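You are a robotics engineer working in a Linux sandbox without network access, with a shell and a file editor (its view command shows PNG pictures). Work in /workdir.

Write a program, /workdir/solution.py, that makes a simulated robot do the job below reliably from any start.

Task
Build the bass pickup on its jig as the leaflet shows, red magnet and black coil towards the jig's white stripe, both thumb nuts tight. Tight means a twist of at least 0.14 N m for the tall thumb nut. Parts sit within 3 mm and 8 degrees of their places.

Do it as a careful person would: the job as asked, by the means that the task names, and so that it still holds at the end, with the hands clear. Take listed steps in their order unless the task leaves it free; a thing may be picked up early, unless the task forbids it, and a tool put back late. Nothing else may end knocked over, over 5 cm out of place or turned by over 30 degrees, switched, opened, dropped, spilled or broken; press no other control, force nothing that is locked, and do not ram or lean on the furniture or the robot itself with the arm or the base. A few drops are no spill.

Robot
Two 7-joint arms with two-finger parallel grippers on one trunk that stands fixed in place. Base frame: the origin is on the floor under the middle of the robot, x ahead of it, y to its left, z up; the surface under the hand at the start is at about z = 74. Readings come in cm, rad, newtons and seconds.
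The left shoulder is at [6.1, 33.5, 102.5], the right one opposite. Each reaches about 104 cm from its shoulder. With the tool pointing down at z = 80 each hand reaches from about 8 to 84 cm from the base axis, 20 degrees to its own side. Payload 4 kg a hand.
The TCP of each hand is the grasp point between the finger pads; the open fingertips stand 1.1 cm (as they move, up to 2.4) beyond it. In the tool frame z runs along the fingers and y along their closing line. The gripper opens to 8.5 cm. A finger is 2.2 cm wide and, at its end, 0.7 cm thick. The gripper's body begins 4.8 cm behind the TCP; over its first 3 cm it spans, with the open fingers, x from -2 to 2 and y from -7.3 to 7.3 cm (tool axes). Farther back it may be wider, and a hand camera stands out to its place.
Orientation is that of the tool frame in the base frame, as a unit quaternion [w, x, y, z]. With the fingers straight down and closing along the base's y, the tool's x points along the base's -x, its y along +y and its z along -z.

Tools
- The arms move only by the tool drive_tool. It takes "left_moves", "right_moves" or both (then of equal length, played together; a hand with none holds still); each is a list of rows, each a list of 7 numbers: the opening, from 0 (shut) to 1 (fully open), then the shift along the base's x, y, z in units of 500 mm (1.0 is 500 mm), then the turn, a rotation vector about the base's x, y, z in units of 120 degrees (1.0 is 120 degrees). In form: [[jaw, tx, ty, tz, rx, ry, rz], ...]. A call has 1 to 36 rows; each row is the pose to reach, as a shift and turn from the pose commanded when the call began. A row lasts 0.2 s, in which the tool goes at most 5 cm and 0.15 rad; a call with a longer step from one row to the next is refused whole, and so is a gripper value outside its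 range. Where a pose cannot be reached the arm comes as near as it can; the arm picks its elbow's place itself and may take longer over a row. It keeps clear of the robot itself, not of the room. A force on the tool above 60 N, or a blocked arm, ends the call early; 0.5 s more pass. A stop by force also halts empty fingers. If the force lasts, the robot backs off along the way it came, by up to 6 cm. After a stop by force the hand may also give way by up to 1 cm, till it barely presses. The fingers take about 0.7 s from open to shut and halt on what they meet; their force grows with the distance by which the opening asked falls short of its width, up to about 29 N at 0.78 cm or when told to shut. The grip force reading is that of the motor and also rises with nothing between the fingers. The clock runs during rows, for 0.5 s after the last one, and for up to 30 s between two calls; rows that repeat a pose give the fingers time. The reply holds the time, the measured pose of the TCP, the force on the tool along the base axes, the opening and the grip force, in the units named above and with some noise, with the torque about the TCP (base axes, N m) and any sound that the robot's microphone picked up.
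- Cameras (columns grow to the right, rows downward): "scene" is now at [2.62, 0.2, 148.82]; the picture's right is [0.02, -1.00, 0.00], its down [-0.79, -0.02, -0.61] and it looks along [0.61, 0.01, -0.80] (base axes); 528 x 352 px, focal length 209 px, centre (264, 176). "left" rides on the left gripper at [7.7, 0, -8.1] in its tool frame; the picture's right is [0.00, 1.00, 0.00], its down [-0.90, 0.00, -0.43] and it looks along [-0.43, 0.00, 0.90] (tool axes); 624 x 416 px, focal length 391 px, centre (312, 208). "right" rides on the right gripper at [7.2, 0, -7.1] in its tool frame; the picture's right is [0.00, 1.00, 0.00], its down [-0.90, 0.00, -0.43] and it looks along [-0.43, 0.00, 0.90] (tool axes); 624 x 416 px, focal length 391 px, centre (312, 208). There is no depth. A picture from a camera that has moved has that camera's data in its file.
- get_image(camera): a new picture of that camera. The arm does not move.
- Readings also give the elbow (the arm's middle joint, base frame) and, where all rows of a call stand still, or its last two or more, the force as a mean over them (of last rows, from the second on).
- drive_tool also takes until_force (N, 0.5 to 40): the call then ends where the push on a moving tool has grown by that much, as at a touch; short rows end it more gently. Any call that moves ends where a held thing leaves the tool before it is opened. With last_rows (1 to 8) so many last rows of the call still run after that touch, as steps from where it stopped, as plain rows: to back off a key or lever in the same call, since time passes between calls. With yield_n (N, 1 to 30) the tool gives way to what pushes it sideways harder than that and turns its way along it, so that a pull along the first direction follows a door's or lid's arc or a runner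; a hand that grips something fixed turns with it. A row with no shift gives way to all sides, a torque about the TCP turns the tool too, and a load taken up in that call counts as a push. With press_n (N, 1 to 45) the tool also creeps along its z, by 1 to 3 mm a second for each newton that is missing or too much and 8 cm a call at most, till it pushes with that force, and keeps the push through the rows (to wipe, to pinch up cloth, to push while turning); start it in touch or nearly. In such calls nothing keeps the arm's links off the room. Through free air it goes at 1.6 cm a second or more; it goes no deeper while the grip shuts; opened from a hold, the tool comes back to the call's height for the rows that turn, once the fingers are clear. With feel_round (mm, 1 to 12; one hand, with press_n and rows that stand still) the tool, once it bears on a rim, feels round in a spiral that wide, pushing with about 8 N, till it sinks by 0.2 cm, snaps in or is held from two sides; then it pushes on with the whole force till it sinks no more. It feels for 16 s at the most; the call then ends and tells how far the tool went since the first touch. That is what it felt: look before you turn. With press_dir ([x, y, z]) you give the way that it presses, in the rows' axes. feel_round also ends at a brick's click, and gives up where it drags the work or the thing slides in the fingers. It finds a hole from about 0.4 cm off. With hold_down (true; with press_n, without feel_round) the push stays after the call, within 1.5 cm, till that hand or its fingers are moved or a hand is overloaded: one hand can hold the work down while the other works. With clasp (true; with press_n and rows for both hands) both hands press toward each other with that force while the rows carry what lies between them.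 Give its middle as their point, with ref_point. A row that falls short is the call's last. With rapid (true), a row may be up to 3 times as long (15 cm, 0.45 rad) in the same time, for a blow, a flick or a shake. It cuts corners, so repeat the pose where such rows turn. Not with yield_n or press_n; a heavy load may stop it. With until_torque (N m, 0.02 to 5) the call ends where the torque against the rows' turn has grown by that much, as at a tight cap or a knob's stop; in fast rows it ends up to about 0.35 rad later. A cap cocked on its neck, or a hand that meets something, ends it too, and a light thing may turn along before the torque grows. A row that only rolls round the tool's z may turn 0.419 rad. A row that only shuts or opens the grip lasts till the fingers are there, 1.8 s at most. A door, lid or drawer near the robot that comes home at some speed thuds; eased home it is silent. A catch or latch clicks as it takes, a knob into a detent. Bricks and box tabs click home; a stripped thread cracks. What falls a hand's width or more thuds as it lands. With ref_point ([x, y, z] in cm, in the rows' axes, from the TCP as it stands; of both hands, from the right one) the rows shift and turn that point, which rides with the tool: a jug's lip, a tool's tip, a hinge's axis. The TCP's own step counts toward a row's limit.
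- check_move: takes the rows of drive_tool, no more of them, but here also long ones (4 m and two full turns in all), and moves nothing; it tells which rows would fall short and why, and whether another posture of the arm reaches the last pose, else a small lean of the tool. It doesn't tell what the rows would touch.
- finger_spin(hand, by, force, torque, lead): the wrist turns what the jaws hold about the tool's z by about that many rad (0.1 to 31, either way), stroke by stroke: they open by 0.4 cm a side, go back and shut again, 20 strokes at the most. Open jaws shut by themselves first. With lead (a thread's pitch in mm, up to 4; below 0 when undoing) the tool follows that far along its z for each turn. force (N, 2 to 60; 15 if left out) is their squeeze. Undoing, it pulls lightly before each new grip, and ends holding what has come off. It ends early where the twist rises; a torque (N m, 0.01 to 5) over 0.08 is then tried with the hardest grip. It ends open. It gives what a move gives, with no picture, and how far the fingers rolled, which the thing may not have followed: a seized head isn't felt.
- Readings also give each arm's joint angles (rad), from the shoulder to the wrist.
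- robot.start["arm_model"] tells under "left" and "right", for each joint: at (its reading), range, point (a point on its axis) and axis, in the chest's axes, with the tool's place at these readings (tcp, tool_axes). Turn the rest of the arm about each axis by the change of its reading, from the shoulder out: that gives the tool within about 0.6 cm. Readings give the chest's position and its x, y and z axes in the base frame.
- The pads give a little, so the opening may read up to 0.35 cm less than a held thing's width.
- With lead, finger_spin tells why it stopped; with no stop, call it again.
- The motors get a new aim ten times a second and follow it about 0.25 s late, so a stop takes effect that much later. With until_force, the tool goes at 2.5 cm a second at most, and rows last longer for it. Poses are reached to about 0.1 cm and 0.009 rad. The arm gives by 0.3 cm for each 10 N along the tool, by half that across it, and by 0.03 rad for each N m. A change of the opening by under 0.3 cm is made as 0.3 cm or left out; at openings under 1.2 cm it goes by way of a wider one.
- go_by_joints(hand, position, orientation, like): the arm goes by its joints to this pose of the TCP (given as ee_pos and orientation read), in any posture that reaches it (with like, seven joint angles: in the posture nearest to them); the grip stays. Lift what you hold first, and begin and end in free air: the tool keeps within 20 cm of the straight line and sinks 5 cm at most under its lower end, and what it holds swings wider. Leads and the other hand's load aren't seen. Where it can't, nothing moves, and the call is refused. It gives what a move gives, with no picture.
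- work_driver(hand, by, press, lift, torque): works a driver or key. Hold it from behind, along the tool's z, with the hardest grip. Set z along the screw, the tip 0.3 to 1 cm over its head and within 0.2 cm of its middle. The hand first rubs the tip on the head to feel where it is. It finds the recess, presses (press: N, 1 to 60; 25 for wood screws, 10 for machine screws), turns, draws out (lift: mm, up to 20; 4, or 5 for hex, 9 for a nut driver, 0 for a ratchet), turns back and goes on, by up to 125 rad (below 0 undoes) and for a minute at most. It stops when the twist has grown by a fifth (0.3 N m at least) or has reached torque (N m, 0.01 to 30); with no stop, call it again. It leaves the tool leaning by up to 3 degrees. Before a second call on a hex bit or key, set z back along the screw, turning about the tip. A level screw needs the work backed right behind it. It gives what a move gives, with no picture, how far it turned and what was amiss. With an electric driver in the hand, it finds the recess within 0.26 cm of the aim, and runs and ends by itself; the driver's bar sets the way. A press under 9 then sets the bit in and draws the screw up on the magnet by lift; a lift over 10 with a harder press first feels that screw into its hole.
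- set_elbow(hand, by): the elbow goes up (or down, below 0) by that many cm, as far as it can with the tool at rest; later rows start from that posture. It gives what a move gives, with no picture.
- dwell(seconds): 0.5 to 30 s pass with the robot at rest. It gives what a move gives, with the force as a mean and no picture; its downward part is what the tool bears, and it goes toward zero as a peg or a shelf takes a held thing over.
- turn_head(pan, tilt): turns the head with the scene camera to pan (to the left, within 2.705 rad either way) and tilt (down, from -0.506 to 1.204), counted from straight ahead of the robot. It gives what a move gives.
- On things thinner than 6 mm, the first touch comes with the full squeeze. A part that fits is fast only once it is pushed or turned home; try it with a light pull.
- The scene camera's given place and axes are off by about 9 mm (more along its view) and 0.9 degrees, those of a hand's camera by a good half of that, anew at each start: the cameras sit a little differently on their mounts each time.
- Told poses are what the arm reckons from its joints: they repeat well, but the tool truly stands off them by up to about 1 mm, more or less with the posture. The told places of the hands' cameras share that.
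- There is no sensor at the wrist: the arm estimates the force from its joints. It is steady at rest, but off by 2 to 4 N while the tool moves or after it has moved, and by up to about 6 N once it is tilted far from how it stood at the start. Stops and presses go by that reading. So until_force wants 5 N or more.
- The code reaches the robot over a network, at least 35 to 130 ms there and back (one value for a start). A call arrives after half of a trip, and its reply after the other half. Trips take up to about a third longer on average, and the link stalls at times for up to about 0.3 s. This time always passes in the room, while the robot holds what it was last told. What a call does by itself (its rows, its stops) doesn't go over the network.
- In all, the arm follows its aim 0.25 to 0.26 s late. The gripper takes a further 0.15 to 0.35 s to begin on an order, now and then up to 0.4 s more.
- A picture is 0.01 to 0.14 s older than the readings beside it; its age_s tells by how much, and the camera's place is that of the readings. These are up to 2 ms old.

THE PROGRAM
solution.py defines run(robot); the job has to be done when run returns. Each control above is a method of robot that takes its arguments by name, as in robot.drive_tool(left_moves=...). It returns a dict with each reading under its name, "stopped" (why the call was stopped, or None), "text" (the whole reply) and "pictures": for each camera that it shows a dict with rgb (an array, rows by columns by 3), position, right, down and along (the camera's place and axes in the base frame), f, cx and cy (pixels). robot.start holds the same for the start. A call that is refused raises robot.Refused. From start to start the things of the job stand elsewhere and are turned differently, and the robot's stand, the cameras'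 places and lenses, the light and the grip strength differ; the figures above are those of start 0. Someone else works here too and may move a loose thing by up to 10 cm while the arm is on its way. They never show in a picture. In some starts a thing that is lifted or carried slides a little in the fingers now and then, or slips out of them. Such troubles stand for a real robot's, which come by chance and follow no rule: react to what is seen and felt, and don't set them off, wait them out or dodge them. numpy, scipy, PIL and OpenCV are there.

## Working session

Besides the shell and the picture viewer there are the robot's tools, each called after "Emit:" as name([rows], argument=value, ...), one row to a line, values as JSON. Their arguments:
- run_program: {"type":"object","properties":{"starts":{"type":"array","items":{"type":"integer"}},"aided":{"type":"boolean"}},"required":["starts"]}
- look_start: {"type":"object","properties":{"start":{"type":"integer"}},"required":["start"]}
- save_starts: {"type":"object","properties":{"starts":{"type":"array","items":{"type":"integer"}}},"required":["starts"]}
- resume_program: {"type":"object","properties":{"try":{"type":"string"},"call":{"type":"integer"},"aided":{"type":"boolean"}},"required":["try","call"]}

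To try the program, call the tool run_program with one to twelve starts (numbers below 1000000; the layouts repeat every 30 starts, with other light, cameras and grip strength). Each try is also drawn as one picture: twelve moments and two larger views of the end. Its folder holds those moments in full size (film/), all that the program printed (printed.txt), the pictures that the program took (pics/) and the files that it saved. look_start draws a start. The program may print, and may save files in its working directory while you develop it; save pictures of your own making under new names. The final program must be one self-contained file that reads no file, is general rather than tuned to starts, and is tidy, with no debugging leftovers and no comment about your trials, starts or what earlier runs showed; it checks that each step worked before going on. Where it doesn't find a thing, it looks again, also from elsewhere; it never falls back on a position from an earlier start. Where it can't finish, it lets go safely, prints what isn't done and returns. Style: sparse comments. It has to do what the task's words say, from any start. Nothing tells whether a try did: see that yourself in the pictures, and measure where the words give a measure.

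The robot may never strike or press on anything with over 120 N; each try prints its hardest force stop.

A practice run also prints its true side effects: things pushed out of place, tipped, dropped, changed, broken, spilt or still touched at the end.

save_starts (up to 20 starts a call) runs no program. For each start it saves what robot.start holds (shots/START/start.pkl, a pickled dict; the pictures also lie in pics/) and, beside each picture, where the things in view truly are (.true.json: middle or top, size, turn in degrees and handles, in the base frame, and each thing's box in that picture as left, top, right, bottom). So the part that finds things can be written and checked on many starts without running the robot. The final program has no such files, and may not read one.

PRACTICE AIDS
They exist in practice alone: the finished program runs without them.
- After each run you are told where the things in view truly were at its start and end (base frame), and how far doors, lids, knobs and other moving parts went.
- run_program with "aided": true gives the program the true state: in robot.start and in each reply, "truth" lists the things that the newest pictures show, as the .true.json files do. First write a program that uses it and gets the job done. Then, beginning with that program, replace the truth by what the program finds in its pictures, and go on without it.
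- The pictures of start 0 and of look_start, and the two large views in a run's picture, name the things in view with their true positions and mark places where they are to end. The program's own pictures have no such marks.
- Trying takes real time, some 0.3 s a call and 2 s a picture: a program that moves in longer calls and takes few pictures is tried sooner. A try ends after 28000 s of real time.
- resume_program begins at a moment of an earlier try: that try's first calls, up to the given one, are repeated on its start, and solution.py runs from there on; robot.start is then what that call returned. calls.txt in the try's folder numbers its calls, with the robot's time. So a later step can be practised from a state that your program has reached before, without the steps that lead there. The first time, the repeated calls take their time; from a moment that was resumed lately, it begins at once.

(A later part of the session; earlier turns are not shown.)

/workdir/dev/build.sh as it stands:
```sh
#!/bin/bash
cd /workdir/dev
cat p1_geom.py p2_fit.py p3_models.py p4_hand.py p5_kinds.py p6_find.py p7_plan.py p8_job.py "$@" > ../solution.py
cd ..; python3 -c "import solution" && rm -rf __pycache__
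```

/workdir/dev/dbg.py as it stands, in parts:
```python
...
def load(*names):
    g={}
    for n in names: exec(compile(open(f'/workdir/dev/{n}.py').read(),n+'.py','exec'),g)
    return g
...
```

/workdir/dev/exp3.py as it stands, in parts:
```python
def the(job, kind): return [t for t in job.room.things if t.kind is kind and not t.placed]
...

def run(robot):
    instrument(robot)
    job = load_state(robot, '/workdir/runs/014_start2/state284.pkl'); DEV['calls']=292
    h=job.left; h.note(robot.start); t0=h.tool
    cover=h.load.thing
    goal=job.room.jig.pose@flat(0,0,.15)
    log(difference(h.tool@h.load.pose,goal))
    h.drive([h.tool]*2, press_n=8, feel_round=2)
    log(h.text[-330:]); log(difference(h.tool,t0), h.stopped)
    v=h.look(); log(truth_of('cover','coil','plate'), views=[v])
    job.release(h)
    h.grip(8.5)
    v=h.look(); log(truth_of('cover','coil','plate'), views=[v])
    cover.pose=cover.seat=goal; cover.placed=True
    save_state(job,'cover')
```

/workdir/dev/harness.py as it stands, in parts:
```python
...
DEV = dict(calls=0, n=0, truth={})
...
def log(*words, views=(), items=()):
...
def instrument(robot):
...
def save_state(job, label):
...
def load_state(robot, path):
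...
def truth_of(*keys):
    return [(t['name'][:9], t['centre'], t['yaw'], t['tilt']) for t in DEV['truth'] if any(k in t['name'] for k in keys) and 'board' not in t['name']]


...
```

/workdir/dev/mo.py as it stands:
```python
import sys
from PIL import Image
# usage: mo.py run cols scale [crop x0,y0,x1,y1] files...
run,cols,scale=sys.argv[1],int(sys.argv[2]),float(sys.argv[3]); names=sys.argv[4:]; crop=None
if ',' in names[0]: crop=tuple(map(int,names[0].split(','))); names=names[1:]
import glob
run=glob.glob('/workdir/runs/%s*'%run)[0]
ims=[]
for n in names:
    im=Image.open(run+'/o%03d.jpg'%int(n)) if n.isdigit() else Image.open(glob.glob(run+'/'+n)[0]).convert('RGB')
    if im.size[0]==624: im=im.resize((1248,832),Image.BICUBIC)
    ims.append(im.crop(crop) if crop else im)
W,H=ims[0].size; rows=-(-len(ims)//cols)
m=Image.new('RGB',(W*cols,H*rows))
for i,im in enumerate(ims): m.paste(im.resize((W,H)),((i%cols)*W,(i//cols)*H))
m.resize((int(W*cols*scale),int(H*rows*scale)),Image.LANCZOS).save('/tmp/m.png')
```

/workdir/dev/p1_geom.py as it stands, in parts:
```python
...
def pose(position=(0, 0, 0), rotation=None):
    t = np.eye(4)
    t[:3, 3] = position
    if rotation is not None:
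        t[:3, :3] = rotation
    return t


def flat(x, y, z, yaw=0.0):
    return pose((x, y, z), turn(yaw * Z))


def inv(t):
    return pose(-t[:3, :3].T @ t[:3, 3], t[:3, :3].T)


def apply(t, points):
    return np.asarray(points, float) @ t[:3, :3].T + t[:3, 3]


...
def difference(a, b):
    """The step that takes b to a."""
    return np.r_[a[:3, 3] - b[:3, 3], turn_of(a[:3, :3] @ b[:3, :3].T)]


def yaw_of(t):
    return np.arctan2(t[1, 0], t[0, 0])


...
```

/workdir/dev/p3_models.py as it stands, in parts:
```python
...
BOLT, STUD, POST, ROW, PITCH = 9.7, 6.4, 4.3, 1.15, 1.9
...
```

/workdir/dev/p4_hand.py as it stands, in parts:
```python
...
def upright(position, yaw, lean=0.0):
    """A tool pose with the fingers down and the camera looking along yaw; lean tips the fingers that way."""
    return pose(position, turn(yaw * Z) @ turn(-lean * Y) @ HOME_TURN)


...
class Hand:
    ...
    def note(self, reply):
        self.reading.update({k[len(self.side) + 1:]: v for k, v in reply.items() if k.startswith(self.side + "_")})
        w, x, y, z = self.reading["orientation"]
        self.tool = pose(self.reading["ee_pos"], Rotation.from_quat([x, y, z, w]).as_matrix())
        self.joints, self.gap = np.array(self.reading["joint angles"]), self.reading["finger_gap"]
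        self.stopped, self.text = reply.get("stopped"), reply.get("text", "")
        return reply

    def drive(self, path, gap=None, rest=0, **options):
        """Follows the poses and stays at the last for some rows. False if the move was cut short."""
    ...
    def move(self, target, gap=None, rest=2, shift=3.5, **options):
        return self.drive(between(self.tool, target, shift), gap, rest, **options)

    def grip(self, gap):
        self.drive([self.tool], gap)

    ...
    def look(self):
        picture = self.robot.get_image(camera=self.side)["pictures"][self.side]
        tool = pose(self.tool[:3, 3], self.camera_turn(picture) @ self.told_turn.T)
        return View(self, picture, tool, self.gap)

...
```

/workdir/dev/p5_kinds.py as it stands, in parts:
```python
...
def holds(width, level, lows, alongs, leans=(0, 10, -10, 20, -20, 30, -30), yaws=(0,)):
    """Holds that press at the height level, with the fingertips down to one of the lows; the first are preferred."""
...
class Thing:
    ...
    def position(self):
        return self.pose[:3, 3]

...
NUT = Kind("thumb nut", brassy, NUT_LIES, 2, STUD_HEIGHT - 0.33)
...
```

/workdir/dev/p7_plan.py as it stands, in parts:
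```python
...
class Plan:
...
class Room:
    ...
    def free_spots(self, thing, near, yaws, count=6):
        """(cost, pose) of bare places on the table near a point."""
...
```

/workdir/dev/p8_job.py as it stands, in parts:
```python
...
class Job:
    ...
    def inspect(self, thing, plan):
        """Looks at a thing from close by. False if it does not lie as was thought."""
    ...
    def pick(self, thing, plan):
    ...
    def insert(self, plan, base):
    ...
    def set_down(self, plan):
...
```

Emit:
resume_program(try="015_start2", call=292, aided=true)

```text
start 2: the program ran to its end; ended at 582 s after 6 calls; force stops 0; side effects: none; picture: runs/016_start2/film.png
truly, at the start (base frame, cm): brass base plate middle [69.5, 23.1, 76.8], turned 101.0 degrees; red bar magnet middle [45.9, 7.9, 74.5], turned -42.0 degrees; black coil middle [69.0, -22.8, 75.5], turned 119.0 degrees; pole piece middle [79.1, 3.2, 75.2], turned 52.0 degrees; pole piece middle [70.7, -35.9, 76.0], turned 128.0 degrees; pole piece middle [62.9, -40.9, 75.2], turned 108.0 degrees; pole piece middle [54.1, -6.2, 75.2], turned 51.0 degrees; blue bar magnet middle [58.4, -8.3, 74.5], turned 90.0 degrees; cream coil middle [74.0, -6.5, 74.7], turned 96.0 degrees; pole piece middle [75.9, -14.7, 75.2], turned -23.0 degrees; pole piece middle [82.7, -8.8, 75.2], turned -129.0 degrees; pole piece middle [75.1, 2.2, 75.2], turned 105.0 degrees; pole piece middle [53.0, -25.7, 75.2], turned 168.0 degrees; pickup cover middle [55.7, 25.4, 76.2], turned -19.0 degrees; tall thumb nut middle [50.1, -32.6, 74.8], turned 121.0 degrees; tall thumb nut middle [78.3, -37.0, 75.3], turned -54.0 degrees
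truly, at the end (base frame, cm): brass base plate middle [66.6, -6.0, 76.8], turned -90.0 degrees; black coil middle [65.5, -5.9, 77.1], turned -90.0 degrees; pole piece middle [65.4, -8.8, 77.6], turned 89.0 degrees; pole piece middle [67.7, -5.0, 77.6], turned 119.0 degrees; blue bar magnet middle [67.7, -5.9, 75.9], turned 90.0 degrees; cream coil middle [67.7, -6.0, 77.1], turned 90.0 degrees; pole piece middle [65.4, -6.9, 77.6], turned 57.0 degrees; pole piece middle [67.7, -3.1, 77.6], turned -107.0 degrees; pickup cover middle [66.6, -6.0, 77.0], turned -90.0 degrees; tall thumb nut middle [50.1, -32.6, 74.8], turned 121.0 degrees; cover board middle [69.8, 17.0, 74.7], turned -92.0 degrees; pole piece board middle [68.6, -27.5, 74.8], turned -90.0 degrees; leaflet middle [95.9, -3.9, 87.3], turned -90.0 degrees; valve holding block middle [66.6, 35.5, 75.0], turned -90.0 degrees; folded blue t-shirt middle [14.5, -73.4, 77.1], turned -179.0 degrees
c292 [-0.004 -0.204  0.35  -0.011 -0.047 -3.135] 
c293 122, 0.08, 1.127, 0.106]
right_elbow: [1.51, -35.61, 144.21]
left joints allow a turn about the tool's z of: [2.094, -4.189]
the left tool went since the first touch: [-0.03, -0.01, -0.02]
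chest position: [-0.02, -0.01, 102.48]
chest axes: [[1.0, 0.0, 0.0002], [0.0, 1.0, 0.0], [-0.0002, 0.0, 1.0]]
head pan, tilt: [-0.045, 0.913] 
c293 [-0.02  -0.03  -0.05   0.001 -0.004  0.006] None 
c294 [[brass bas [66.60 -6.00 76.80] -90.00 0] [black coi [65.50 -5.90 77.10] -90.00 0] [cream coi [67.70 -6.00 77.10] 90.00 1] [pickup co [66.60 -6.00 77.30] -89.00 2]]  <o001>
c295 released 5.40 [0.90 0.90 -1.00] 
c298 [[brass bas [66.60 -6.00 76.80] -90.00 0] [black coi [65.50 -5.90 77.10] -90.00 0] [cream coi [67.70 -6.00 77.10] 90.00 0] [pickup co [66.60 -6.00 77.00] -90.00 0]]  <o002>
== state 298 cover
```

```bash
cd /workdir; python3 - <<'EOF'
s=open('dev/exp2.py').read()
s=s[:s.index("def run(")]+'''def showplan(plan): log('PLAN', plan.hand.side, plan.cost, np.degrees(plan.hold.lean), plan.hold.tool[:3,3], plan.opening, plan.drop, plan.goal[:3,3])
def run(robot):
    instrument(robot)
    job = load_state(robot, '/workdir/runs/016_start2/state298.pkl'); room=job.room
    nut=min(the(job,NUT), key=lambda t:t.position[0])
    spots=room.free_spots(nut,(50,-25),np.arange(12)*np.pi/6)
    plan=room.plan(job.hands,nut,nut.lie.turning_holds,[(c,g@inv(nut.lie.rest)) for c,g in spots],0)
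    showplan(plan)
    log(job.inspect(nut,plan), truth_of('thumb'))
    job.pick(nut,plan)
    job.set_down(plan)
    nut.pose=nut.pose@nut.lie.rest; nut.lie=NUT.upright
    h=plan.hand; h.grip(8.5); v=h.look(); log(truth_of('thumb'), nut.position, views=[v], items=[(nut.lie.shape,nut.pose)])
    save_state(job,'stood')
    J=room.jig.pose
    plan=room.plan(job.hands,nut,nut.lie.holds,[(0,J@flat(STUD,0,.33,a)) for a in np.arange(8)*np.pi/4],0)
    showplan(plan)
    log(job.inspect(nut,plan), truth_of('thumb'))
    job.pick(nut,plan)
    save_state(job,'picked')
    job.blocked=lambda *a: None
    job.insert(plan, room.jig)
    h=plan.hand; v=h.look(); log(truth_of('thumb'), views=[v])
    save_state(job,'on stud')
'''
open('dev/exp3.py','w').write(s)
EOF
dev/build.sh harness.py exp3.py
```

```text
(no output)
```

Emit:
resume_program(try="016_start2", call=298, aided=true)

```text
start 2: the program crashed; ended at 635 s after 26 calls; force stops 0; side effects: none; picture: runs/017_start2/film.png
truly, at the start (base frame, cm): brass base plate middle [69.5, 23.1, 76.8], turned 101.0 degrees; red bar magnet middle [45.9, 7.9, 74.5], turned -42.0 degrees; black coil middle [69.0, -22.8, 75.5], turned 119.0 degrees; pole piece middle [79.1, 3.2, 75.2], turned 52.0 degrees; pole piece middle [70.7, -35.9, 76.0], turned 128.0 degrees; pole piece middle [62.9, -40.9, 75.2], turned 108.0 degrees; pole piece middle [54.1, -6.2, 75.2], turned 51.0 degrees; blue bar magnet middle [58.4, -8.3, 74.5], turned 90.0 degrees; cream coil middle [74.0, -6.5, 74.7], turned 96.0 degrees; pole piece middle [75.9, -14.7, 75.2], turned -23.0 degrees; pole piece middle [82.7, -8.8, 75.2], turned -129.0 degrees; pole piece middle [75.1, 2.2, 75.2], turned 105.0 degrees;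 pole piece middle [53.0, -25.7, 75.2], turned 168.0 degrees; pickup cover middle [55.7, 25.4, 76.2], turned -19.0 degrees; tall thumb nut middle [50.1, -32.6, 74.8], turned 121.0 degrees; tall thumb nut middle [78.3, -37.0, 75.3], turned -54.0 degrees
truly, at the end (base frame, cm): brass base plate middle [66.6, -6.0, 76.8], turned -90.0 degrees; black coil middle [65.5, -5.9, 77.1], turned -90.0 degrees; pole piece middle [65.4, -8.8, 77.6], turned 89.0 degrees; pole piece middle [66.8, -24.2, 75.3], turned 90.0 degrees; pole piece middle [67.7, -5.0, 77.6], turned 119.0 degrees; blue bar magnet middle [67.7, -5.9, 75.9], turned 90.0 degrees; cream coil middle [67.7, -6.0, 77.1], turned 90.0 degrees; pole piece middle [65.4, -6.9, 77.6], turned 57.0 degrees; pole piece middle [67.7, -3.1, 77.6], turned -107.0 degrees; pickup cover middle [66.6, -6.0, 77.0], turned -90.0 degrees; tall thumb nut middle [56.1, -19.4, 76.3], turned -70.0 degrees; pole piece board middle [68.6, -27.5, 74.8], turned -90.0 degrees; cover board middle [69.8, 17.0, 74.7], turned -92.0 degrees; leaflet middle [95.9, -3.9, 87.3], turned -90.0 degrees; red cage nut middle [65.4, 56.2, 91.0], turned -90.0 degrees; burnt valve middle [66.6, 35.5, 79.1], turned -90.0 degrees
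c298 PLAN right 1.05 -38.00 [2.516 0.    2.775] 3.76 0.00 [ 46.815 -24.605  76.191] 
c303 inspect thumb nut [0.54] 0.52 [-0.052  0.013  0.038  0.    -0.    -0.012]  <o001> <o002>
c303 True [[tall thum [50.10 -32.60 74.80] 121.00 82]] 
c305 descended [-0.009  0.035  0.018 -0.007 -0.002 -0.   ] None 3.76 
c306 gripped 1.96 1.96 29.30 [1.10 2.90 -2.30] [ 0.001  0.045  0.018 -0.007 -0.002 -0.   ] 
c307 lifted 1.96 [2.10 1.10 -2.80] 
c309 load 0.61 0.85 [ 0.06  -0.    -0.076  0.007 -0.014 -0.007] [0.046 0.027 0.016 0.007 0.009 0.012] 
c309 held  <o003>
c311 set down None [-0.016 -0.017 -0.02   0.006 -0.     0.005] [1.40 1.20 1.80] 
c312 released 2.36 [1.20 2.50 -0.70] 
c315 [[tall thum [47.40 -24.90 76.30] -63.00 0]] [ 47.5   -25.     73.984]  <o004>
== state 315 stood
c315 PLAN right 0.01 0.00 [-0.083  0.     5.908] 3.76 0.00 [ 66.635 -12.368  75.514] 
c319 inspect thumb nut [0.66] 0.64 [ 0.032  0.051 -0.009  0.     0.     0.   ]  <o005> <o006>
c319 True [[tall thum [47.40 -24.90 76.30] -63.00 0]] 
c321 descended [-0.033  0.    -0.003  0.004 -0.002  0.003] None 3.76 
c322 gripped 1.96 1.96 29.50 [1.20 4.10 -1.80] [-0.033  0.    -0.003  0.004 -0.002 -0.005] 
c323 lifted 1.96 [1.30 2.70 -2.80] 
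== state 323 picked
Traceback (most recent call last):
  File "solution.py", line 1515, in run
    job.insert(plan, room.jig)
    ~~~~~~~~~~^^^^^^^^^^^^^^^^
  File "solution.py", line 1350, in insert
    self.go(hand, tool_at(height))
    ~~~~~~~^^^^^^^^^^^^^^^^^^^^^^^
  File "solution.py", line 1212, in go
    hand.travel(target, self.room.free_for(hand), gap)
    ~~~~~~~~~~~^^^^^^^^^^^^^^^^^^^^^^^^^^^^^^^^^^^^^^^
  File "solution.py", line 676, in travel
    self.carry(route[0], gap)
    ~~~~~~~~~~^^^^^^^^^^^^^^^
  File "solution.py", line 697, in carry
    raise Trouble(f"the {self.load.thing.kind.name} slipped out of the fingers")
<run_path>.Trouble: the thumb nut slipped out of the fingers
```

```bash
cd /workdir; cat runs/017_start2/printed.txt | cut -c1-300 | head -30
```

```text
c298 PLAN right 1.05 -38.00 [2.516 0.    2.775] 3.76 0.00 [ 46.815 -24.605  76.191] 
c303 inspect thumb nut [0.54] 0.52 [-0.052  0.013  0.038  0.    -0.    -0.012]  <o001> <o002>
c303 True [[tall thum [50.10 -32.60 74.80] 121.00 82]] 
c305 descended [-0.009  0.035  0.018 -0.007 -0.002 -0.   ] None 3.76 
c306 gripped 1.96 1.96 29.30 [1.10 2.90 -2.30] [ 0.001  0.045  0.018 -0.007 -0.002 -0.   ] 
c307 lifted 1.96 [2.10 1.10 -2.80] 
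c309 load 0.61 0.85 [ 0.06  -0.    -0.076  0.007 -0.014 -0.007] [0.046 0.027 0.016 0.007 0.009 0.012] 
c309 held  <o003>
c311 set down None [-0.016 -0.017 -0.02   0.006 -0.     0.005] [1.40 1.20 1.80] 
c312 released 2.36 [1.20 2.50 -0.70] 
c315 [[tall thum [47.40 -24.90 76.30] -63.00 0]] [ 47.5   -25.     73.984]  <o004>
== state 315 stood
c315 PLAN right 0.01 0.00 [-0.083  0.     5.908] 3.76 0.00 [ 66.635 -12.368  75.514] 
c319 inspect thumb nut [0.66] 0.64 [ 0.032  0.051 -0.009  0.     0.     0.   ]  <o005> <o006>
c319 True [[tall thum [47.40 -24.90 76.30] -63.00 0]] 
c321 descended [-0.033  0.    -0.003  0.004 -0.002  0.003] None 3.76 
c322 gripped 1.96 1.96 29.50 [1.20 4.10 -1.80] [-0.033  0.    -0.003  0.004 -0.002 -0.005] 
c323 lifted 1.96 [1.30 2.70 -2.80] 
== state 323 picked
Traceback (most recent call last):
  File "solution.py", line 1515, in run
    job.insert(plan, room.jig)
    ~~~~~~~~~~^^^^^^^^^^^^^^^^
  File "solution.py", line 1350, in insert
    self.go(hand, tool_at(height))
    ~~~~~~~^^^^^^^^^^^^^^^^^^^^^^^
```

```bash
cd /workdir; python3 dev/mo.py 017 2 0.55 2 3 4 6; ls runs/017_start2 runs/017_start2/film; grep -c . runs/017_start2/calls.txt; tail -4 runs/017_start2/calls.txt
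```

```text
runs/017_start2:
calls.txt
film
film.png
o001.jpg
o002.jpg
o003.jpg
o004.jpg
o005.jpg
o006.jpg
pics
printed.txt
solution.py
state315.pkl
state323.pkl

runs/017_start2/film:
00_550s.png
01_550s.png
02_581s.png
03_581s.png
04_581s.png
05_581s.png
06_612s.png
07_612s.png
08_612s.png
09_612s.png
10_635s.png
11_635s.png
324
321 629.7 s drive_tool
322 631.1 s drive_tool
323 632.9 s drive_tool
324 634.6 s drive_tool
```

View /workdir/runs/017_start2/film.png

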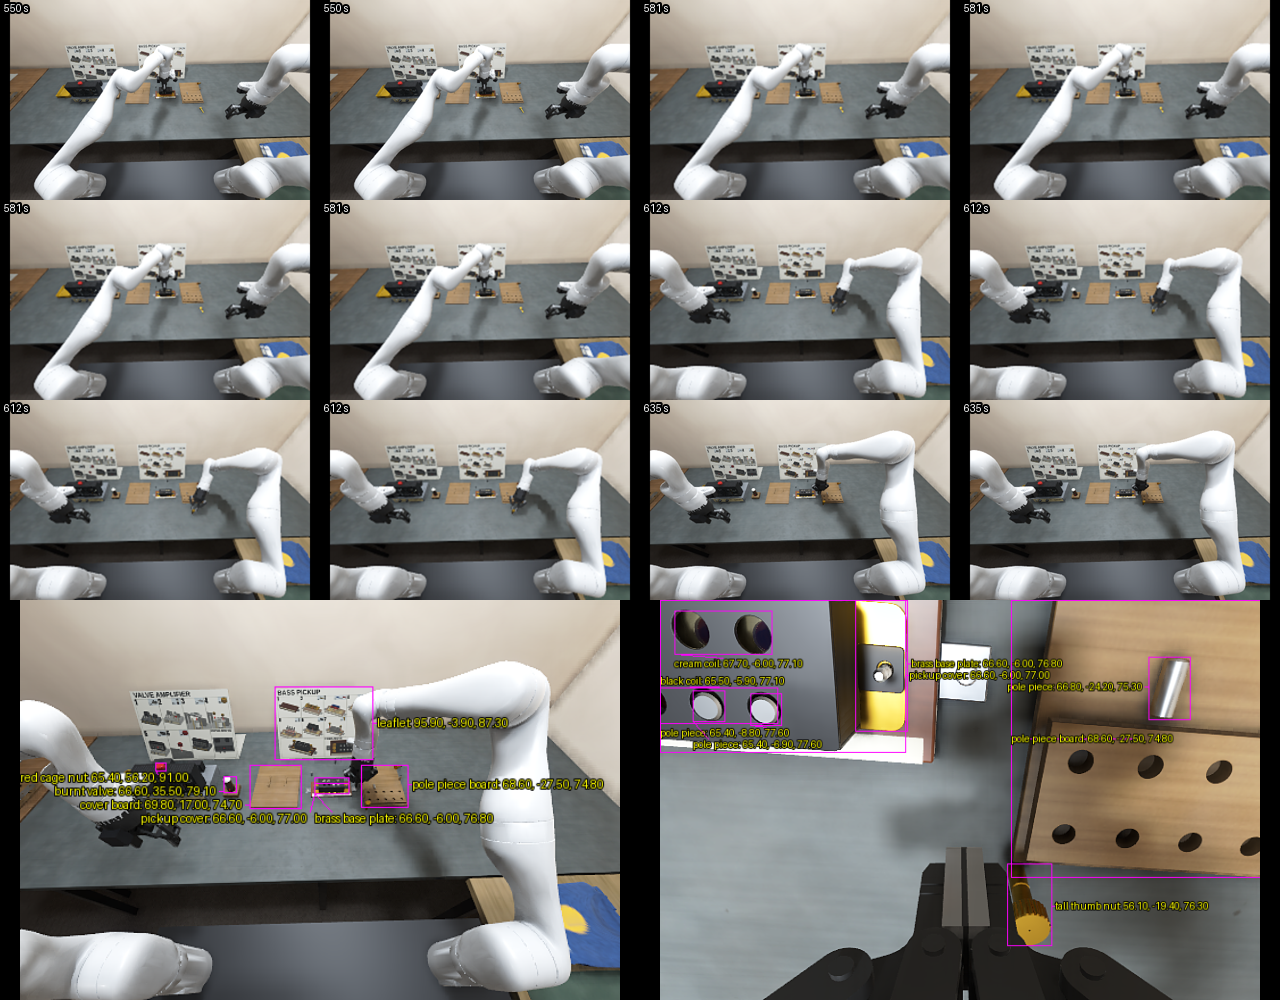

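```bash
cd /workdir; python3 - <<'EOF'
s=open('dev/exp3.py').read()
s=s[:s.index("def run(")]+'''def run(robot):
    instrument(robot)
    job = load_state(robot, '/workdir/runs/017_start2/state323.pkl'); room=job.room; DEV['calls']=324
    h=job.right; h.note(robot.start); nut=h.load.thing; h.load=None
    log(robot.start['text'][-420:], h.tool[:3,3])
    h.grip(8.5); v=h.look(); log(truth_of('thumb'), views=[v])
    c=[t for t in truth_of('thumb') if t[1][0]<70][0][1]
    nut.pose=flat(c[0],c[1],room.table)
    J=room.jig.pose
    plan=room.plan(job.hands,nut,nut.lie.holds,[(0,J@flat(STUD,0,.33,a)) for a in np.arange(8)*np.pi/4],0)
    showplan(plan)
    log(job.inspect(nut,plan), truth_of('thumb'))
    job.pick(nut,plan)
    save_state(job,'picked')
    job.blocked=lambda *a: None
    job.insert(plan, room.jig)
    h=plan.hand; v=h.look(); log(truth_of('thumb'), views=[v])
    save_state(job,'on stud')
    for k in range(2):
        t0=h.tool
        h.note(robot.finger_spin(hand=h.side, by=12, force=15, torque=0.2, lead=0.8))
        log(h.text[-520:], difference(h.tool,t0), h.gap, h.reading['force'], h.reading['torque'])
        v=h.look(); log(truth_of('thumb'), views=[v])
    save_state(job,'spun')
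'''
open('dev/exp3.py','w').write(s)
EOF
dev/build.sh harness.py exp3.py
```

```text
(no output)
```

Emit:
resume_program(try="017_start2", call=324, aided=true)

```text
start 2: the program crashed; ended at 649 s after 8 calls; force stops 0; side effects: bp cover is still touched; picture: runs/018_start2/film.png
truly, at the start (base frame, cm): brass base plate middle [69.5, 23.1, 76.8], turned 101.0 degrees; red bar magnet middle [45.9, 7.9, 74.5], turned -42.0 degrees; black coil middle [69.0, -22.8, 75.5], turned 119.0 degrees; pole piece middle [79.1, 3.2, 75.2], turned 52.0 degrees; pole piece middle [70.7, -35.9, 76.0], turned 128.0 degrees; pole piece middle [62.9, -40.9, 75.2], turned 108.0 degrees; pole piece middle [54.1, -6.2, 75.2], turned 51.0 degrees; blue bar magnet middle [58.4, -8.3, 74.5], turned 90.0 degrees; cream coil middle [74.0, -6.5, 74.7], turned 96.0 degrees; pole piece middle [75.9, -14.7, 75.2], turned -23.0 degrees; pole piece middle [82.7, -8.8, 75.2], turned -129.0 degrees; pole piece middle [75.1, 2.2, 75.2], turned 105.0 degrees; pole piece middle [53.0, -25.7, 75.2], turned 168.0 degrees; pickup cover middle [55.7, 25.4, 76.2], turned -19.0 degrees; tall thumb nut middle [50.1, -32.6, 74.8], turned 121.0 degrees; tall thumb nut middle [78.3, -37.0, 75.3], turned -54.0 degrees
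truly, at the end (base frame, cm): brass base plate middle [66.6, -6.0, 76.8], turned -90.0 degrees; black coil middle [65.5, -5.9, 77.1], turned -90.0 degrees; pole piece middle [65.5, -8.8, 77.6], turned 89.0 degrees; pole piece middle [67.7, -5.0, 77.6], turned 119.0 degrees; blue bar magnet middle [67.7, -5.9, 75.9], turned 90.0 degrees; cream coil middle [67.7, -6.0, 77.1], turned 90.0 degrees; pole piece middle [65.4, -6.9, 77.6], turned 57.0 degrees; pole piece middle [67.7, -3.1, 77.6], turned -107.0 degrees; pickup cover middle [66.7, -6.0, 77.1], turned -90.0 degrees; tall thumb nut middle [66.6, -12.4, 78.4], turned -80.0 degrees; pole piece board middle [68.6, -27.5, 74.8], turned -90.0 degrees; leaflet middle [95.9, -3.9, 87.3], turned -90.0 degrees; cover board middle [69.8, 17.0, 74.7], turned -92.0 degrees; red cage nut middle [65.4, 56.2, 91.0], turned -90.0 degrees; burnt valve middle [66.6, 35.5, 79.1], turned -90.0 degrees; valve cage middle [65.4, 56.2, 84.7], turned -90.0 degrees
c324 ean force: [0.48, 2.28, -2.84]
right_torque: [-0.31, -0.1, 0.07]
right_finger_gap: 1.96
right_gripper_force: 29.7
right_joint angles: [0.178, 1.011, -0.386, 0.941, 0.346, 1.251, -0.499]
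right_elbow: [41.01, -27.31, 125.11]
right joints allow a turn about the tool's z of: [2.967, -3.84]
chest position: [-0.0, -0.01, 102.48]
chest axes: [[1.0, 0.0, 0.0], [0.0, 1.0, 0.0], [0.0, 0.0, 1.0]]
head pan, tilt: [-0.045, 0.913] [ 66.68 -12.37  84.26] 
c326 [[tall thum [66.60 -12.40 78.40] -80.00 0]]  <o001>
c326 PLAN right 1.31 0.00 [-0.083  0.     5.908] 3.76 0.00 [ 66.635 -12.368  75.514] 
c330 inspect thumb nut [0.11] 0.16 [ 0.247  0.947 -1.599  0.     0.    -0.   ]  <o002> <o003>
c330 False [[tall thum [66.60 -12.40 78.40] -80.00 0]] 
c332 descended [ 0.052  0.047  2.688 -0.     0.003  0.   ] stopped in row 9 (right hand): the force on the tool changed by as much as was asked; the commanded pose now lies on the row's line, as far along as the tool got 3.80 
Traceback (most recent call last):
  File "solution.py", line 1507, in run
    job.pick(nut,plan)
    ~~~~~~~~^^^^^^^^^^
  File "solution.py", line 1308, in pick
    raise Trouble(f"the fingers met something over the {thing.kind.name}")
<run_path>.Trouble: the fingers met something over the thumb nut
```

```bash
cd /workdir; cat runs/018_start2/printed.txt | cut -c1-500 | grep -v "^right_\|^left_\|^chest\|^head" | head -50
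```

```text
c324 ean force: [0.48, 2.28, -2.84]
right joints allow a turn about the tool's z of: [2.967, -3.84]
c326 [[tall thum [66.60 -12.40 78.40] -80.00 0]]  <o001>
c326 PLAN right 1.31 0.00 [-0.083  0.     5.908] 3.76 0.00 [ 66.635 -12.368  75.514] 
c330 inspect thumb nut [0.11] 0.16 [ 0.247  0.947 -1.599  0.     0.    -0.   ]  <o002> <o003>
c330 False [[tall thum [66.60 -12.40 78.40] -80.00 0]] 
c332 descended [ 0.052  0.047  2.688 -0.     0.003  0.   ] stopped in row 9 (right hand): the force on the tool changed by as much as was asked; the commanded pose now lies on the row's line, as far along as the tool got 3.80 
Traceback (most recent call last):
  File "solution.py", line 1507, in run
    job.pick(nut,plan)
    ~~~~~~~~^^^^^^^^^^
  File "solution.py", line 1308, in pick
    raise Trouble(f"the fingers met something over the {thing.kind.name}")
<run_path>.Trouble: the fingers met something over the thumb nut
```

```bash
cd /workdir; python3 - <<'EOF'
s=open('dev/exp3.py').read()
s=s[:s.index("def run(")]+'''def run(robot):
    instrument(robot)
    job = load_state(robot, '/workdir/runs/017_start2/state323.pkl'); room=job.room; DEV['calls']=324
    h=job.right; h.note(robot.start); nut=h.load.thing
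    log(h.gap, h.tool[:3,3])
    if h.gap<1.5: return
    J=room.jig.pose
    hold=NUT.upright.holds[0]
    goal=flat(*apply(J,(STUD,0,.33)), yaw_of(h.tool@h.load.pose))
    job.blocked=lambda *a: None
    job.insert(Plan(0,h,hold,None,0,goal,0), room.jig)
    v=h.look(); log(truth_of('thumb'), views=[v])
    save_state(job,'on stud')
    for k in range(3):
        t0=h.tool
        h.note(robot.finger_spin(hand=h.side, by=20, force=15, torque=0.2, lead=0.8))
        log(h.text[-420:], difference(h.tool,t0), h.gap, h.reading['force'], h.reading['torque'])
        v=h.look(); log(truth_of('thumb'), views=[v])
        if h.stopped: break
    save_state(job,'spun')
'''
open('dev/exp3.py','w').write(s)
EOF
dev/build.sh harness.py exp3.py
```

```text
(no output)
```

Emit:
resume_program(try="017_start2", call=324, aided=true)

```text
start 2: the program ran to its end; ended at 840 s after 16 calls; force stops 0; side effects: none; picture: runs/019_start2/film.png
truly, at the start (base frame, cm): brass base plate middle [69.5, 23.1, 76.8], turned 101.0 degrees; red bar magnet middle [45.9, 7.9, 74.5], turned -42.0 degrees; black coil middle [69.0, -22.8, 75.5], turned 119.0 degrees; pole piece middle [79.1, 3.2, 75.2], turned 52.0 degrees; pole piece middle [70.7, -35.9, 76.0], turned 128.0 degrees; pole piece middle [62.9, -40.9, 75.2], turned 108.0 degrees; pole piece middle [54.1, -6.2, 75.2], turned 51.0 degrees; blue bar magnet middle [58.4, -8.3, 74.5], turned 90.0 degrees; cream coil middle [74.0, -6.5, 74.7], turned 96.0 degrees; pole piece middle [75.9, -14.7, 75.2], turned -23.0 degrees; pole piece middle [82.7, -8.8, 75.2], turned -129.0 degrees; pole piece middle [75.1, 2.2, 75.2], turned 105.0 degrees; pole piece middle [53.0, -25.7, 75.2], turned 168.0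 degrees; pickup cover middle [55.7, 25.4, 76.2], turned -19.0 degrees; tall thumb nut middle [50.1, -32.6, 74.8], turned 121.0 degrees; tall thumb nut middle [78.3, -37.0, 75.3], turned -54.0 degrees
truly, at the end (base frame, cm): brass base plate middle [66.6, -6.0, 76.8], turned -90.0 degrees; black coil middle [65.5, -5.9, 77.1], turned -90.0 degrees; pole piece middle [65.4, -8.8, 77.6], turned 89.0 degrees; pole piece middle [66.8, -24.2, 75.3], turned 90.0 degrees; pole piece middle [67.7, -5.0, 77.6], turned 119.0 degrees; cream coil middle [67.7, -6.0, 77.1], turned 90.0 degrees; pole piece middle [65.4, -6.9, 77.6], turned 57.0 degrees; pole piece middle [67.7, -3.1, 77.6], turned -106.0 degrees; pickup cover middle [66.7, -5.9, 77.0], turned -90.0 degrees; tall thumb nut middle [66.6, -12.4, 77.9], turned -141.0 degrees; pole piece board middle [68.6, -27.5, 74.8], turned -90.0 degrees; leaflet middle [95.9, -3.9, 87.3], turned -90.0 degrees; cover board middle [69.8, 17.0, 74.7], turned -92.0 degrees; red cage nut middle [65.4, 56.2, 91.0], turned -90.0 degrees; burnt valve middle [66.6, 35.5, 79.1], turned -90.0 degrees; valve cage middle [65.4, 56.2, 84.7], turned -90.0 degrees
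0.81 [ 0.003  0.     0.003  0.     0.001 -0.   ] [0.033 0.011 0.043 0.004 0.007 0.008] 
c330 base 0.70 0.32 [ 0.024 -0.014 -0.019  0.001 -0.001  0.003]  <o003>
c330 error [ 0.024 -0.116  0.023 -0.007  0.006  0.002] 
c332 load 0.72 0.81 [-0.003 -0.001 -0.001 -0.    -0.001  0.   ] [0.036 0.012 0.043 0.004 0.007 0.008] 
c332 base 0.69 0.32 [-0.004 -0.037 -0.015  0.001 -0.001  0.002]  <o004>
c332 error [-0.023  0.032 -0.056  0.002 -0.004  0.001] 
c333 descent stopped in row 18 (right hand): the force on the tool changed by as much as was asked; the commanded pose now lies on the row's line, as far along as the tool got 0.56 0 [-0.014 -0.007 -0.556  0.004  0.001  0.002] [1.70 2.60 -0.30] 
c334 [[tall thum [66.60 -12.40 78.40] -77.00 0]]  <o005>
== state 334 on stud
c335 orce: [-0.7, 1.3, -2.7]
right_mean force: [-0.62, 1.45, -2.85]
right_torque: [-0.11, 0.05, 0.03]
right_finger_gap: 2.95
right_gripper_force: 0.2
right_joint angles: [0.532, 1.025, 0.515, 1.011, -0.473, 1.206, -2.681]
right_elbow: [37.39, -15.19, 124.1]
chest position: [-0.0, -0.01, 102.48]
chest axes: [[1.0, 0.0, 0.0], [0.0, 1.0, 0.0], [0.0, 0.0, 1.0]]
head pan, tilt: [-0.045, 0.913]
fingers rolled: 15.184
strokes: 6 [-0.04   0.01  -0.22  -0.001 -0.002 -2.619] 2.95 [-0.70 1.30 -2.70] [-0.11 0.05 0.03] 
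c336 [[tall thum [66.60 -12.40 78.20] 133.00 0]]  <o006>
c337 t_force: [1.3, 2.7, 0.3]
right_mean force: [1.49, 2.57, 0.28]
right_torque: [-0.33, 0.15, -0.05]
right_finger_gap: 2.95
right_gripper_force: 0.1
right_joint angles: [0.572, 1.033, 0.599, 1.028, -0.541, 1.208, -2.831]
right_elbow: [36.9, -13.88, 123.72]
chest position: [-0.0, -0.01, 102.48]
chest axes: [[1.0, 0.0, 0.0], [0.0, 1.0, 0.0], [0.0, 0.0, 1.0]]
head pan, tilt: [-0.045, 0.913]
fingers rolled: 15.882
strokes: 6 [-0.07   0.    -0.13  -0.003 -0.011 -0.185] 2.95 [1.30 2.70 0.30] [-0.33 0.15 -0.05] 
c338 [[tall thum [66.60 -12.40 78.00] -58.00 0]]  <o007>
c339 ]
right_torque: [-0.25, -0.11, 0.03]
right_finger_gap: 2.95
right_gripper_force: 0.1
right_joint angles: [0.323, 0.981, -0.009, 1.035, 0.009, 1.103, -0.304]
right_elbow: [39.31, -22.38, 125.88]
chest position: [-0.0, -0.01, 102.48]
chest axes: [[1.0, 0.0, 0.0], [0.0, 1.0, 0.0], [0.0, 0.0, 1.0]]
head pan, tilt: [-0.045, 0.913]
fingers rolled: 7.33
strokes: 6
stopped: the twist at the wrist rose to the torque asked for [-0.02  -0.05  -0.2   -0.049 -0.014  2.823] 2.95 [-0.20 1.90 -1.60] [-0.25 -0.11 0.03] 
c340 [[tall thum [66.60 -12.40 77.90] -141.00 0]]  <o008>
== state 340 spun
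```

```bash
cd /workdir; cat runs/019_start2/printed.txt | cut -c1-500 | grep -v "^right_\|^left_\|^chest\|^head" | head -50; tail -8 runs/019_start2/calls.txt
```

```text
c324 1.96 [ 66.68 -12.37  84.26] 
c326 load 0.74 0.81 [-0.016  0.013  0.023  0.     0.003 -0.   ] [0.042 0.012 0.061 0.004 0.007 0.012] 
c326 base 0.68 0.38 [-0.007 -0.005 -0.033  0.    -0.     0.003]  <o001>
c326 error [ 0.02  -0.001 -0.021 -0.006  0.009  0.002] 
c328 load 0.72 0.81 [ 0.01   0.     0.006 -0.     0.004  0.   ] [0.036 0.012 0.043 0.004 0.007 0.008] 
c328 base 0.69 0.32 [ 0.037 -0.022 -0.017  0.001 -0.001  0.003]  <o002>
c328 error [-0.057  0.037  0.031  0.002  0.004  0.002] 
c330 load 0.75 0.81 [ 0.003  0.     0.003  0.     0.001 -0.   ] [0.033 0.011 0.043 0.004 0.007 0.008] 
c330 base 0.70 0.32 [ 0.024 -0.014 -0.019  0.001 -0.001  0.003]  <o003>
c330 error [ 0.024 -0.116  0.023 -0.007  0.006  0.002] 
c332 load 0.72 0.81 [-0.003 -0.001 -0.001 -0.    -0.001  0.   ] [0.036 0.012 0.043 0.004 0.007 0.008] 
c332 base 0.69 0.32 [-0.004 -0.037 -0.015  0.001 -0.001  0.002]  <o004>
c332 error [-0.023  0.032 -0.056  0.002 -0.004  0.001] 
c333 descent stopped in row 18 (right hand): the force on the tool changed by as much as was asked; the commanded pose now lies on the row's line, as far along as the tool got 0.56 0 [-0.014 -0.007 -0.556  0.004  0.001  0.002] [1.70 2.60 -0.30] 
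c334 [[tall thum [66.60 -12.40 78.40] -77.00 0]]  <o005>
== state 334 on stud
c335 orce: [-0.7, 1.3, -2.7]
fingers rolled: 15.184
strokes: 6 [-0.04   0.01  -0.22  -0.001 -0.002 -2.619] 2.95 [-0.70 1.30 -2.70] [-0.11 0.05 0.03] 
c336 [[tall thum [66.60 -12.40 78.20] 133.00 0]]  <o006>
c337 t_force: [1.3, 2.7, 0.3]
fingers rolled: 15.882
strokes: 6 [-0.07   0.    -0.13  -0.003 -0.011 -0.185] 2.95 [1.30 2.70 0.30] [-0.33 0.15 -0.05] 
c338 [[tall thum [66.60 -12.40 78.00] -58.00 0]]  <o007>
c339 ]
fingers rolled: 7.33
strokes: 6
stopped: the twist at the wrist rose to the torque asked for [-0.02  -0.05  -0.2   -0.049 -0.014  2.823] 2.95 [-0.20 1.90 -1.60] [-0.25 -0.11 0.03] 
c340 [[tall thum [66.60 -12.40 77.90] -141.00 0]]  <o008>
== state 340 spun
333 646.0 s drive_tool
334 646.1 s get_image
335 707.5 s finger_spin
336 707.6 s get_image
337 778.2 s finger_spin
338 778.4 s get_image
339 839.4 s finger_spin
340 839.6 s get_image
```

```bash
cd /workdir; python3 - <<'EOF'
s=open('dev/exp3.py').read()
s=s[:s.index("def run(")]+'''def run(robot):
    instrument(robot)
    job = load_state(robot, '/workdir/runs/019_start2/state340.pkl'); room=job.room
    h=job.right
    v=h.look(); log([t for t in DEV['truth'] if 'thumb' in t['name']], list(robot.start.keys()))
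    J=room.jig.pose
    hold=NUT.upright.holds[0]
    for turn_ in range(1):
        t=flat(*apply(J,(STUD,0,.36)), yaw_of(h.tool)+np.pi)@hold.tool
        h.move(t); h.move(t); log(difference(h.tool,t)); h.grip(0); h.drive([h.tool]*4)
        log(h.gap,h.reading['torque'],h.reading['force'])
        t0=h.tool
        for k in range(8):
            r=h.note(robot.drive_tool(right_moves=[[0,0,0,0,0,0,-0.02/2.094]]*4))
            h.look()
            log(k, difference(h.tool,t0)[5], h.reading['torque'], truth_of('thumb'), r.get('sound'))
        h.grip(3.5)
    for tq in (0.2,0.25,0.3,0.4,0.55):
        r=h.note(robot.finger_spin(hand=h.side, by=3, force=15, torque=tq, lead=0.8))
        h.look()
        log(tq, h.text[h.text.index('head pan'):], truth_of('thumb'), [k for k in r if 'left' not in k and 'right' not in k])
'''
open('dev/exp3.py','w').write(s)
EOF
dev/build.sh harness.py exp3.py
```

```text
(no output)
```

Emit:
resume_program(try="019_start2", call=340, aided=true)

```text
start 2: the program ran to its end; ended at 979 s after 32 calls; force stops 0; side effects: none; picture: runs/020_start2/film.png
truly, at the start (base frame, cm): brass base plate middle [69.5, 23.1, 76.8], turned 101.0 degrees; red bar magnet middle [45.9, 7.9, 74.5], turned -42.0 degrees; black coil middle [69.0, -22.8, 75.5], turned 119.0 degrees; pole piece middle [79.1, 3.2, 75.2], turned 52.0 degrees; pole piece middle [70.7, -35.9, 76.0], turned 128.0 degrees; pole piece middle [62.9, -40.9, 75.2], turned 108.0 degrees; pole piece middle [54.1, -6.2, 75.2], turned 51.0 degrees; blue bar magnet middle [58.4, -8.3, 74.5], turned 90.0 degrees; cream coil middle [74.0, -6.5, 74.7], turned 96.0 degrees; pole piece middle [75.9, -14.7, 75.2], turned -23.0 degrees; pole piece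 middle [82.7, -8.8, 75.2], turned -129.0 degrees; pole piece middle [75.1, 2.2, 75.2], turned 105.0 degrees; pole piece middle [53.0, -25.7, 75.2], turned 168.0 degrees; pickup cover middle [55.7, 25.4, 76.2], turned -19.0 degrees; tall thumb nut middle [50.1, -32.6, 74.8], turned 121.0 degrees; tall thumb nut middle [78.3, -37.0, 75.3], turned -54.0 degrees
truly, at the end (base frame, cm): brass base plate middle [66.5, -6.0, 76.8], turned -90.0 degrees; cream coil middle [67.7, -6.0, 77.1], turned 90.0 degrees; pickup cover middle [66.7, -6.0, 77.0], turned -90.0 degrees; tall thumb nut middle [66.6, -12.4, 77.9], turned 25.0 degrees; pole piece board middle [68.6, -27.5, 74.8], turned -90.0 degrees; leaflet middle [95.9, -3.9, 87.3], turned -90.0 degrees; cover board middle [69.8, 17.0, 74.7], turned -92.0 degrees; red cage nut middle [65.4, 56.2, 91.0], turned -90.0 degrees; burnt valve middle [66.6, 35.5, 79.1], turned -90.0 degrees; valve cage middle [65.4, 56.2, 84.7], turned -90.0 degrees; valve holding block middle [66.6, 35.5, 75.0], turned -90.0 degrees
0, 2.0, 4.6], 'yaw': -141.0, 'tilt': 0, 'foot_top_z': [75.6, 80.2]}] [stopped text time left_ee_pos left_orientation left_force left_torque left_finger_gap left_gripper_force left_joint angles left_elbow right_ee_pos right_orientation right_force right_torque right_finger_gap right_gripper_force right_joint angles right_elbow chest position chest axes head pan, tilt taken truth pictures arm_model] 
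c343 [-0.009 -0.014  0.008  0.004  0.006  0.004] 
c345 1.96 [-0.37 0.03 0.16] [-2.30 1.00 -2.00] 
c347 0 -0.02 [-0.18 0.04 0.16] [[tall thum [66.60 -12.40 77.90] -141.00 0]] None 
c349 1 -0.04 [-0.21 -0.08 0.14] [[tall thum [66.60 -12.40 77.90] -142.00 0]] None 
c351 2 -0.06 [-0.28 0.10 0.11] [[tall thum [66.60 -12.40 77.90] -142.00 0]] None 
c353 3 -0.08 [-0.58 -0.03 0.20] [[tall thum [66.60 -12.40 77.90] -142.00 0]] None 
c355 4 -0.10 [-0.33 0.04 0.09] [[tall thum [66.60 -12.40 77.90] -142.00 0]] None 
c357 5 -0.12 [-0.32 0.14 0.05] [[tall thum [66.60 -12.40 77.90] -142.00 0]] None 
c359 6 -0.15 [-0.43 0.11 0.05] [[tall thum [66.60 -12.40 77.90] -143.00 0]] None 
c361 7 -0.16 [-0.35 0.46 -0.06] [[tall thum [66.60 -12.40 77.90] -143.00 0]] None 
c364 0.20 head pan, tilt: [-0.045, 0.913]
fingers rolled: 1.03
strokes: 2
stopped: the twist at the wrist rose to the torque asked for [[tall thum [66.60 -12.40 77.90] -148.00 0]] [stopped text time chest position chest axes head pan, tilt fingers rolled strokes truth pictures] 
c366 0.25 head pan, tilt: [-0.045, 0.913]
fingers rolled: 2.478
strokes: 3
stopped: the twist at the wrist rose to the torque asked for [[tall thum [66.60 -12.40 77.90] 130.00 0]] [stopped text time chest position chest axes head pan, tilt fingers rolled strokes truth pictures] 
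c368 0.30 head pan, tilt: [-0.045, 0.913]
fingers rolled: 1.92
strokes: 4
stopped: the twist at the wrist rose to the torque asked for [[tall thum [66.60 -12.40 77.90] 48.00 0]] [stopped text time chest position chest axes head pan, tilt fingers rolled strokes truth pictures] 
c370 0.40 head pan, tilt: [-0.045, 0.913]
fingers rolled: 2.304
strokes: 4
stopped: it turns too hard, or the strokes slip, at about 0.32 N m [[tall thum [66.60 -12.40 77.90] 26.00 0]] [stopped text time chest position chest axes head pan, tilt fingers rolled strokes truth pictures] 
c372 0.55 head pan, tilt: [-0.045, 0.913]
fingers rolled: 3.002
strokes: 2 [[tall thum [66.60 -12.40 77.90] 25.00 0]] [stopped text time chest position chest axes head pan, tilt fingers rolled strokes truth pictures]
```

```bash
cd /workdir; cat runs/020_start2/printed.txt | cut -c1-900 | head -24
```

```text
c341 [{'name': 'tall thumb nut', 'centre': [66.6, -12.4, 77.9], 'size': [2.0, 2.0, 4.6], 'yaw': -141.0, 'tilt': 0, 'foot_top_z': [75.6, 80.2]}] [stopped text time left_ee_pos left_orientation left_force left_torque left_finger_gap left_gripper_force left_joint angles left_elbow right_ee_pos right_orientation right_force right_torque right_finger_gap right_gripper_force right_joint angles right_elbow chest position chest axes head pan, tilt taken truth pictures arm_model] 
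c343 [-0.009 -0.014  0.008  0.004  0.006  0.004] 
c345 1.96 [-0.37 0.03 0.16] [-2.30 1.00 -2.00] 
c347 0 -0.02 [-0.18 0.04 0.16] [[tall thum [66.60 -12.40 77.90] -141.00 0]] None 
c349 1 -0.04 [-0.21 -0.08 0.14] [[tall thum [66.60 -12.40 77.90] -142.00 0]] None 
c351 2 -0.06 [-0.28 0.10 0.11] [[tall thum [66.60 -12.40 77.90] -142.00 0]] None 
c353 3 -0.08 [-0.58 -0.03 0.20] [[tall thum [66.60 -12.40 77.90] -142.00 0]] None 
c355 4 -0.10 [-0.33 0.04 0.09] [[tall thum [66.60 -12.40 77.90] -142.00 0]] None 
c357 5 -0.12 [-0.32 0.14 0.05] [[tall thum [66.60 -12.40 77.90] -142.00 0]] None 
c359 6 -0.15 [-0.43 0.11 0.05] [[tall thum [66.60 -12.40 77.90] -143.00 0]] None 
c361 7 -0.16 [-0.35 0.46 -0.06] [[tall thum [66.60 -12.40 77.90] -143.00 0]] None 
c364 0.20 head pan, tilt: [-0.045, 0.913]
fingers rolled: 1.03
strokes: 2
stopped: the twist at the wrist rose to the torque asked for [[tall thum [66.60 -12.40 77.90] -148.00 0]] [stopped text time chest position chest axes head pan, tilt fingers rolled strokes truth pictures] 
c366 0.25 head pan, tilt: [-0.045, 0.913]
fingers rolled: 2.478
strokes: 3
stopped: the twist at the wrist rose to the torque asked for [[tall thum [66.60 -12.40 77.90] 130.00 0]] [stopped text time chest position chest axes head pan, tilt fingers rolled strokes truth pictures] 
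c368 0.30 head pan, tilt: [-0.045, 0.913]
fingers rolled: 1.92
strokes: 4
stopped: the twist at the wrist rose to the torque asked for [[tall thum [66.60 -12.40 77.90] 48.00 0]] [stopped text time chest position chest axes head pan, tilt fingers rolled strokes truth pictures] 
c370 0.40 head pan, tilt: [-0.045, 0.913]
```

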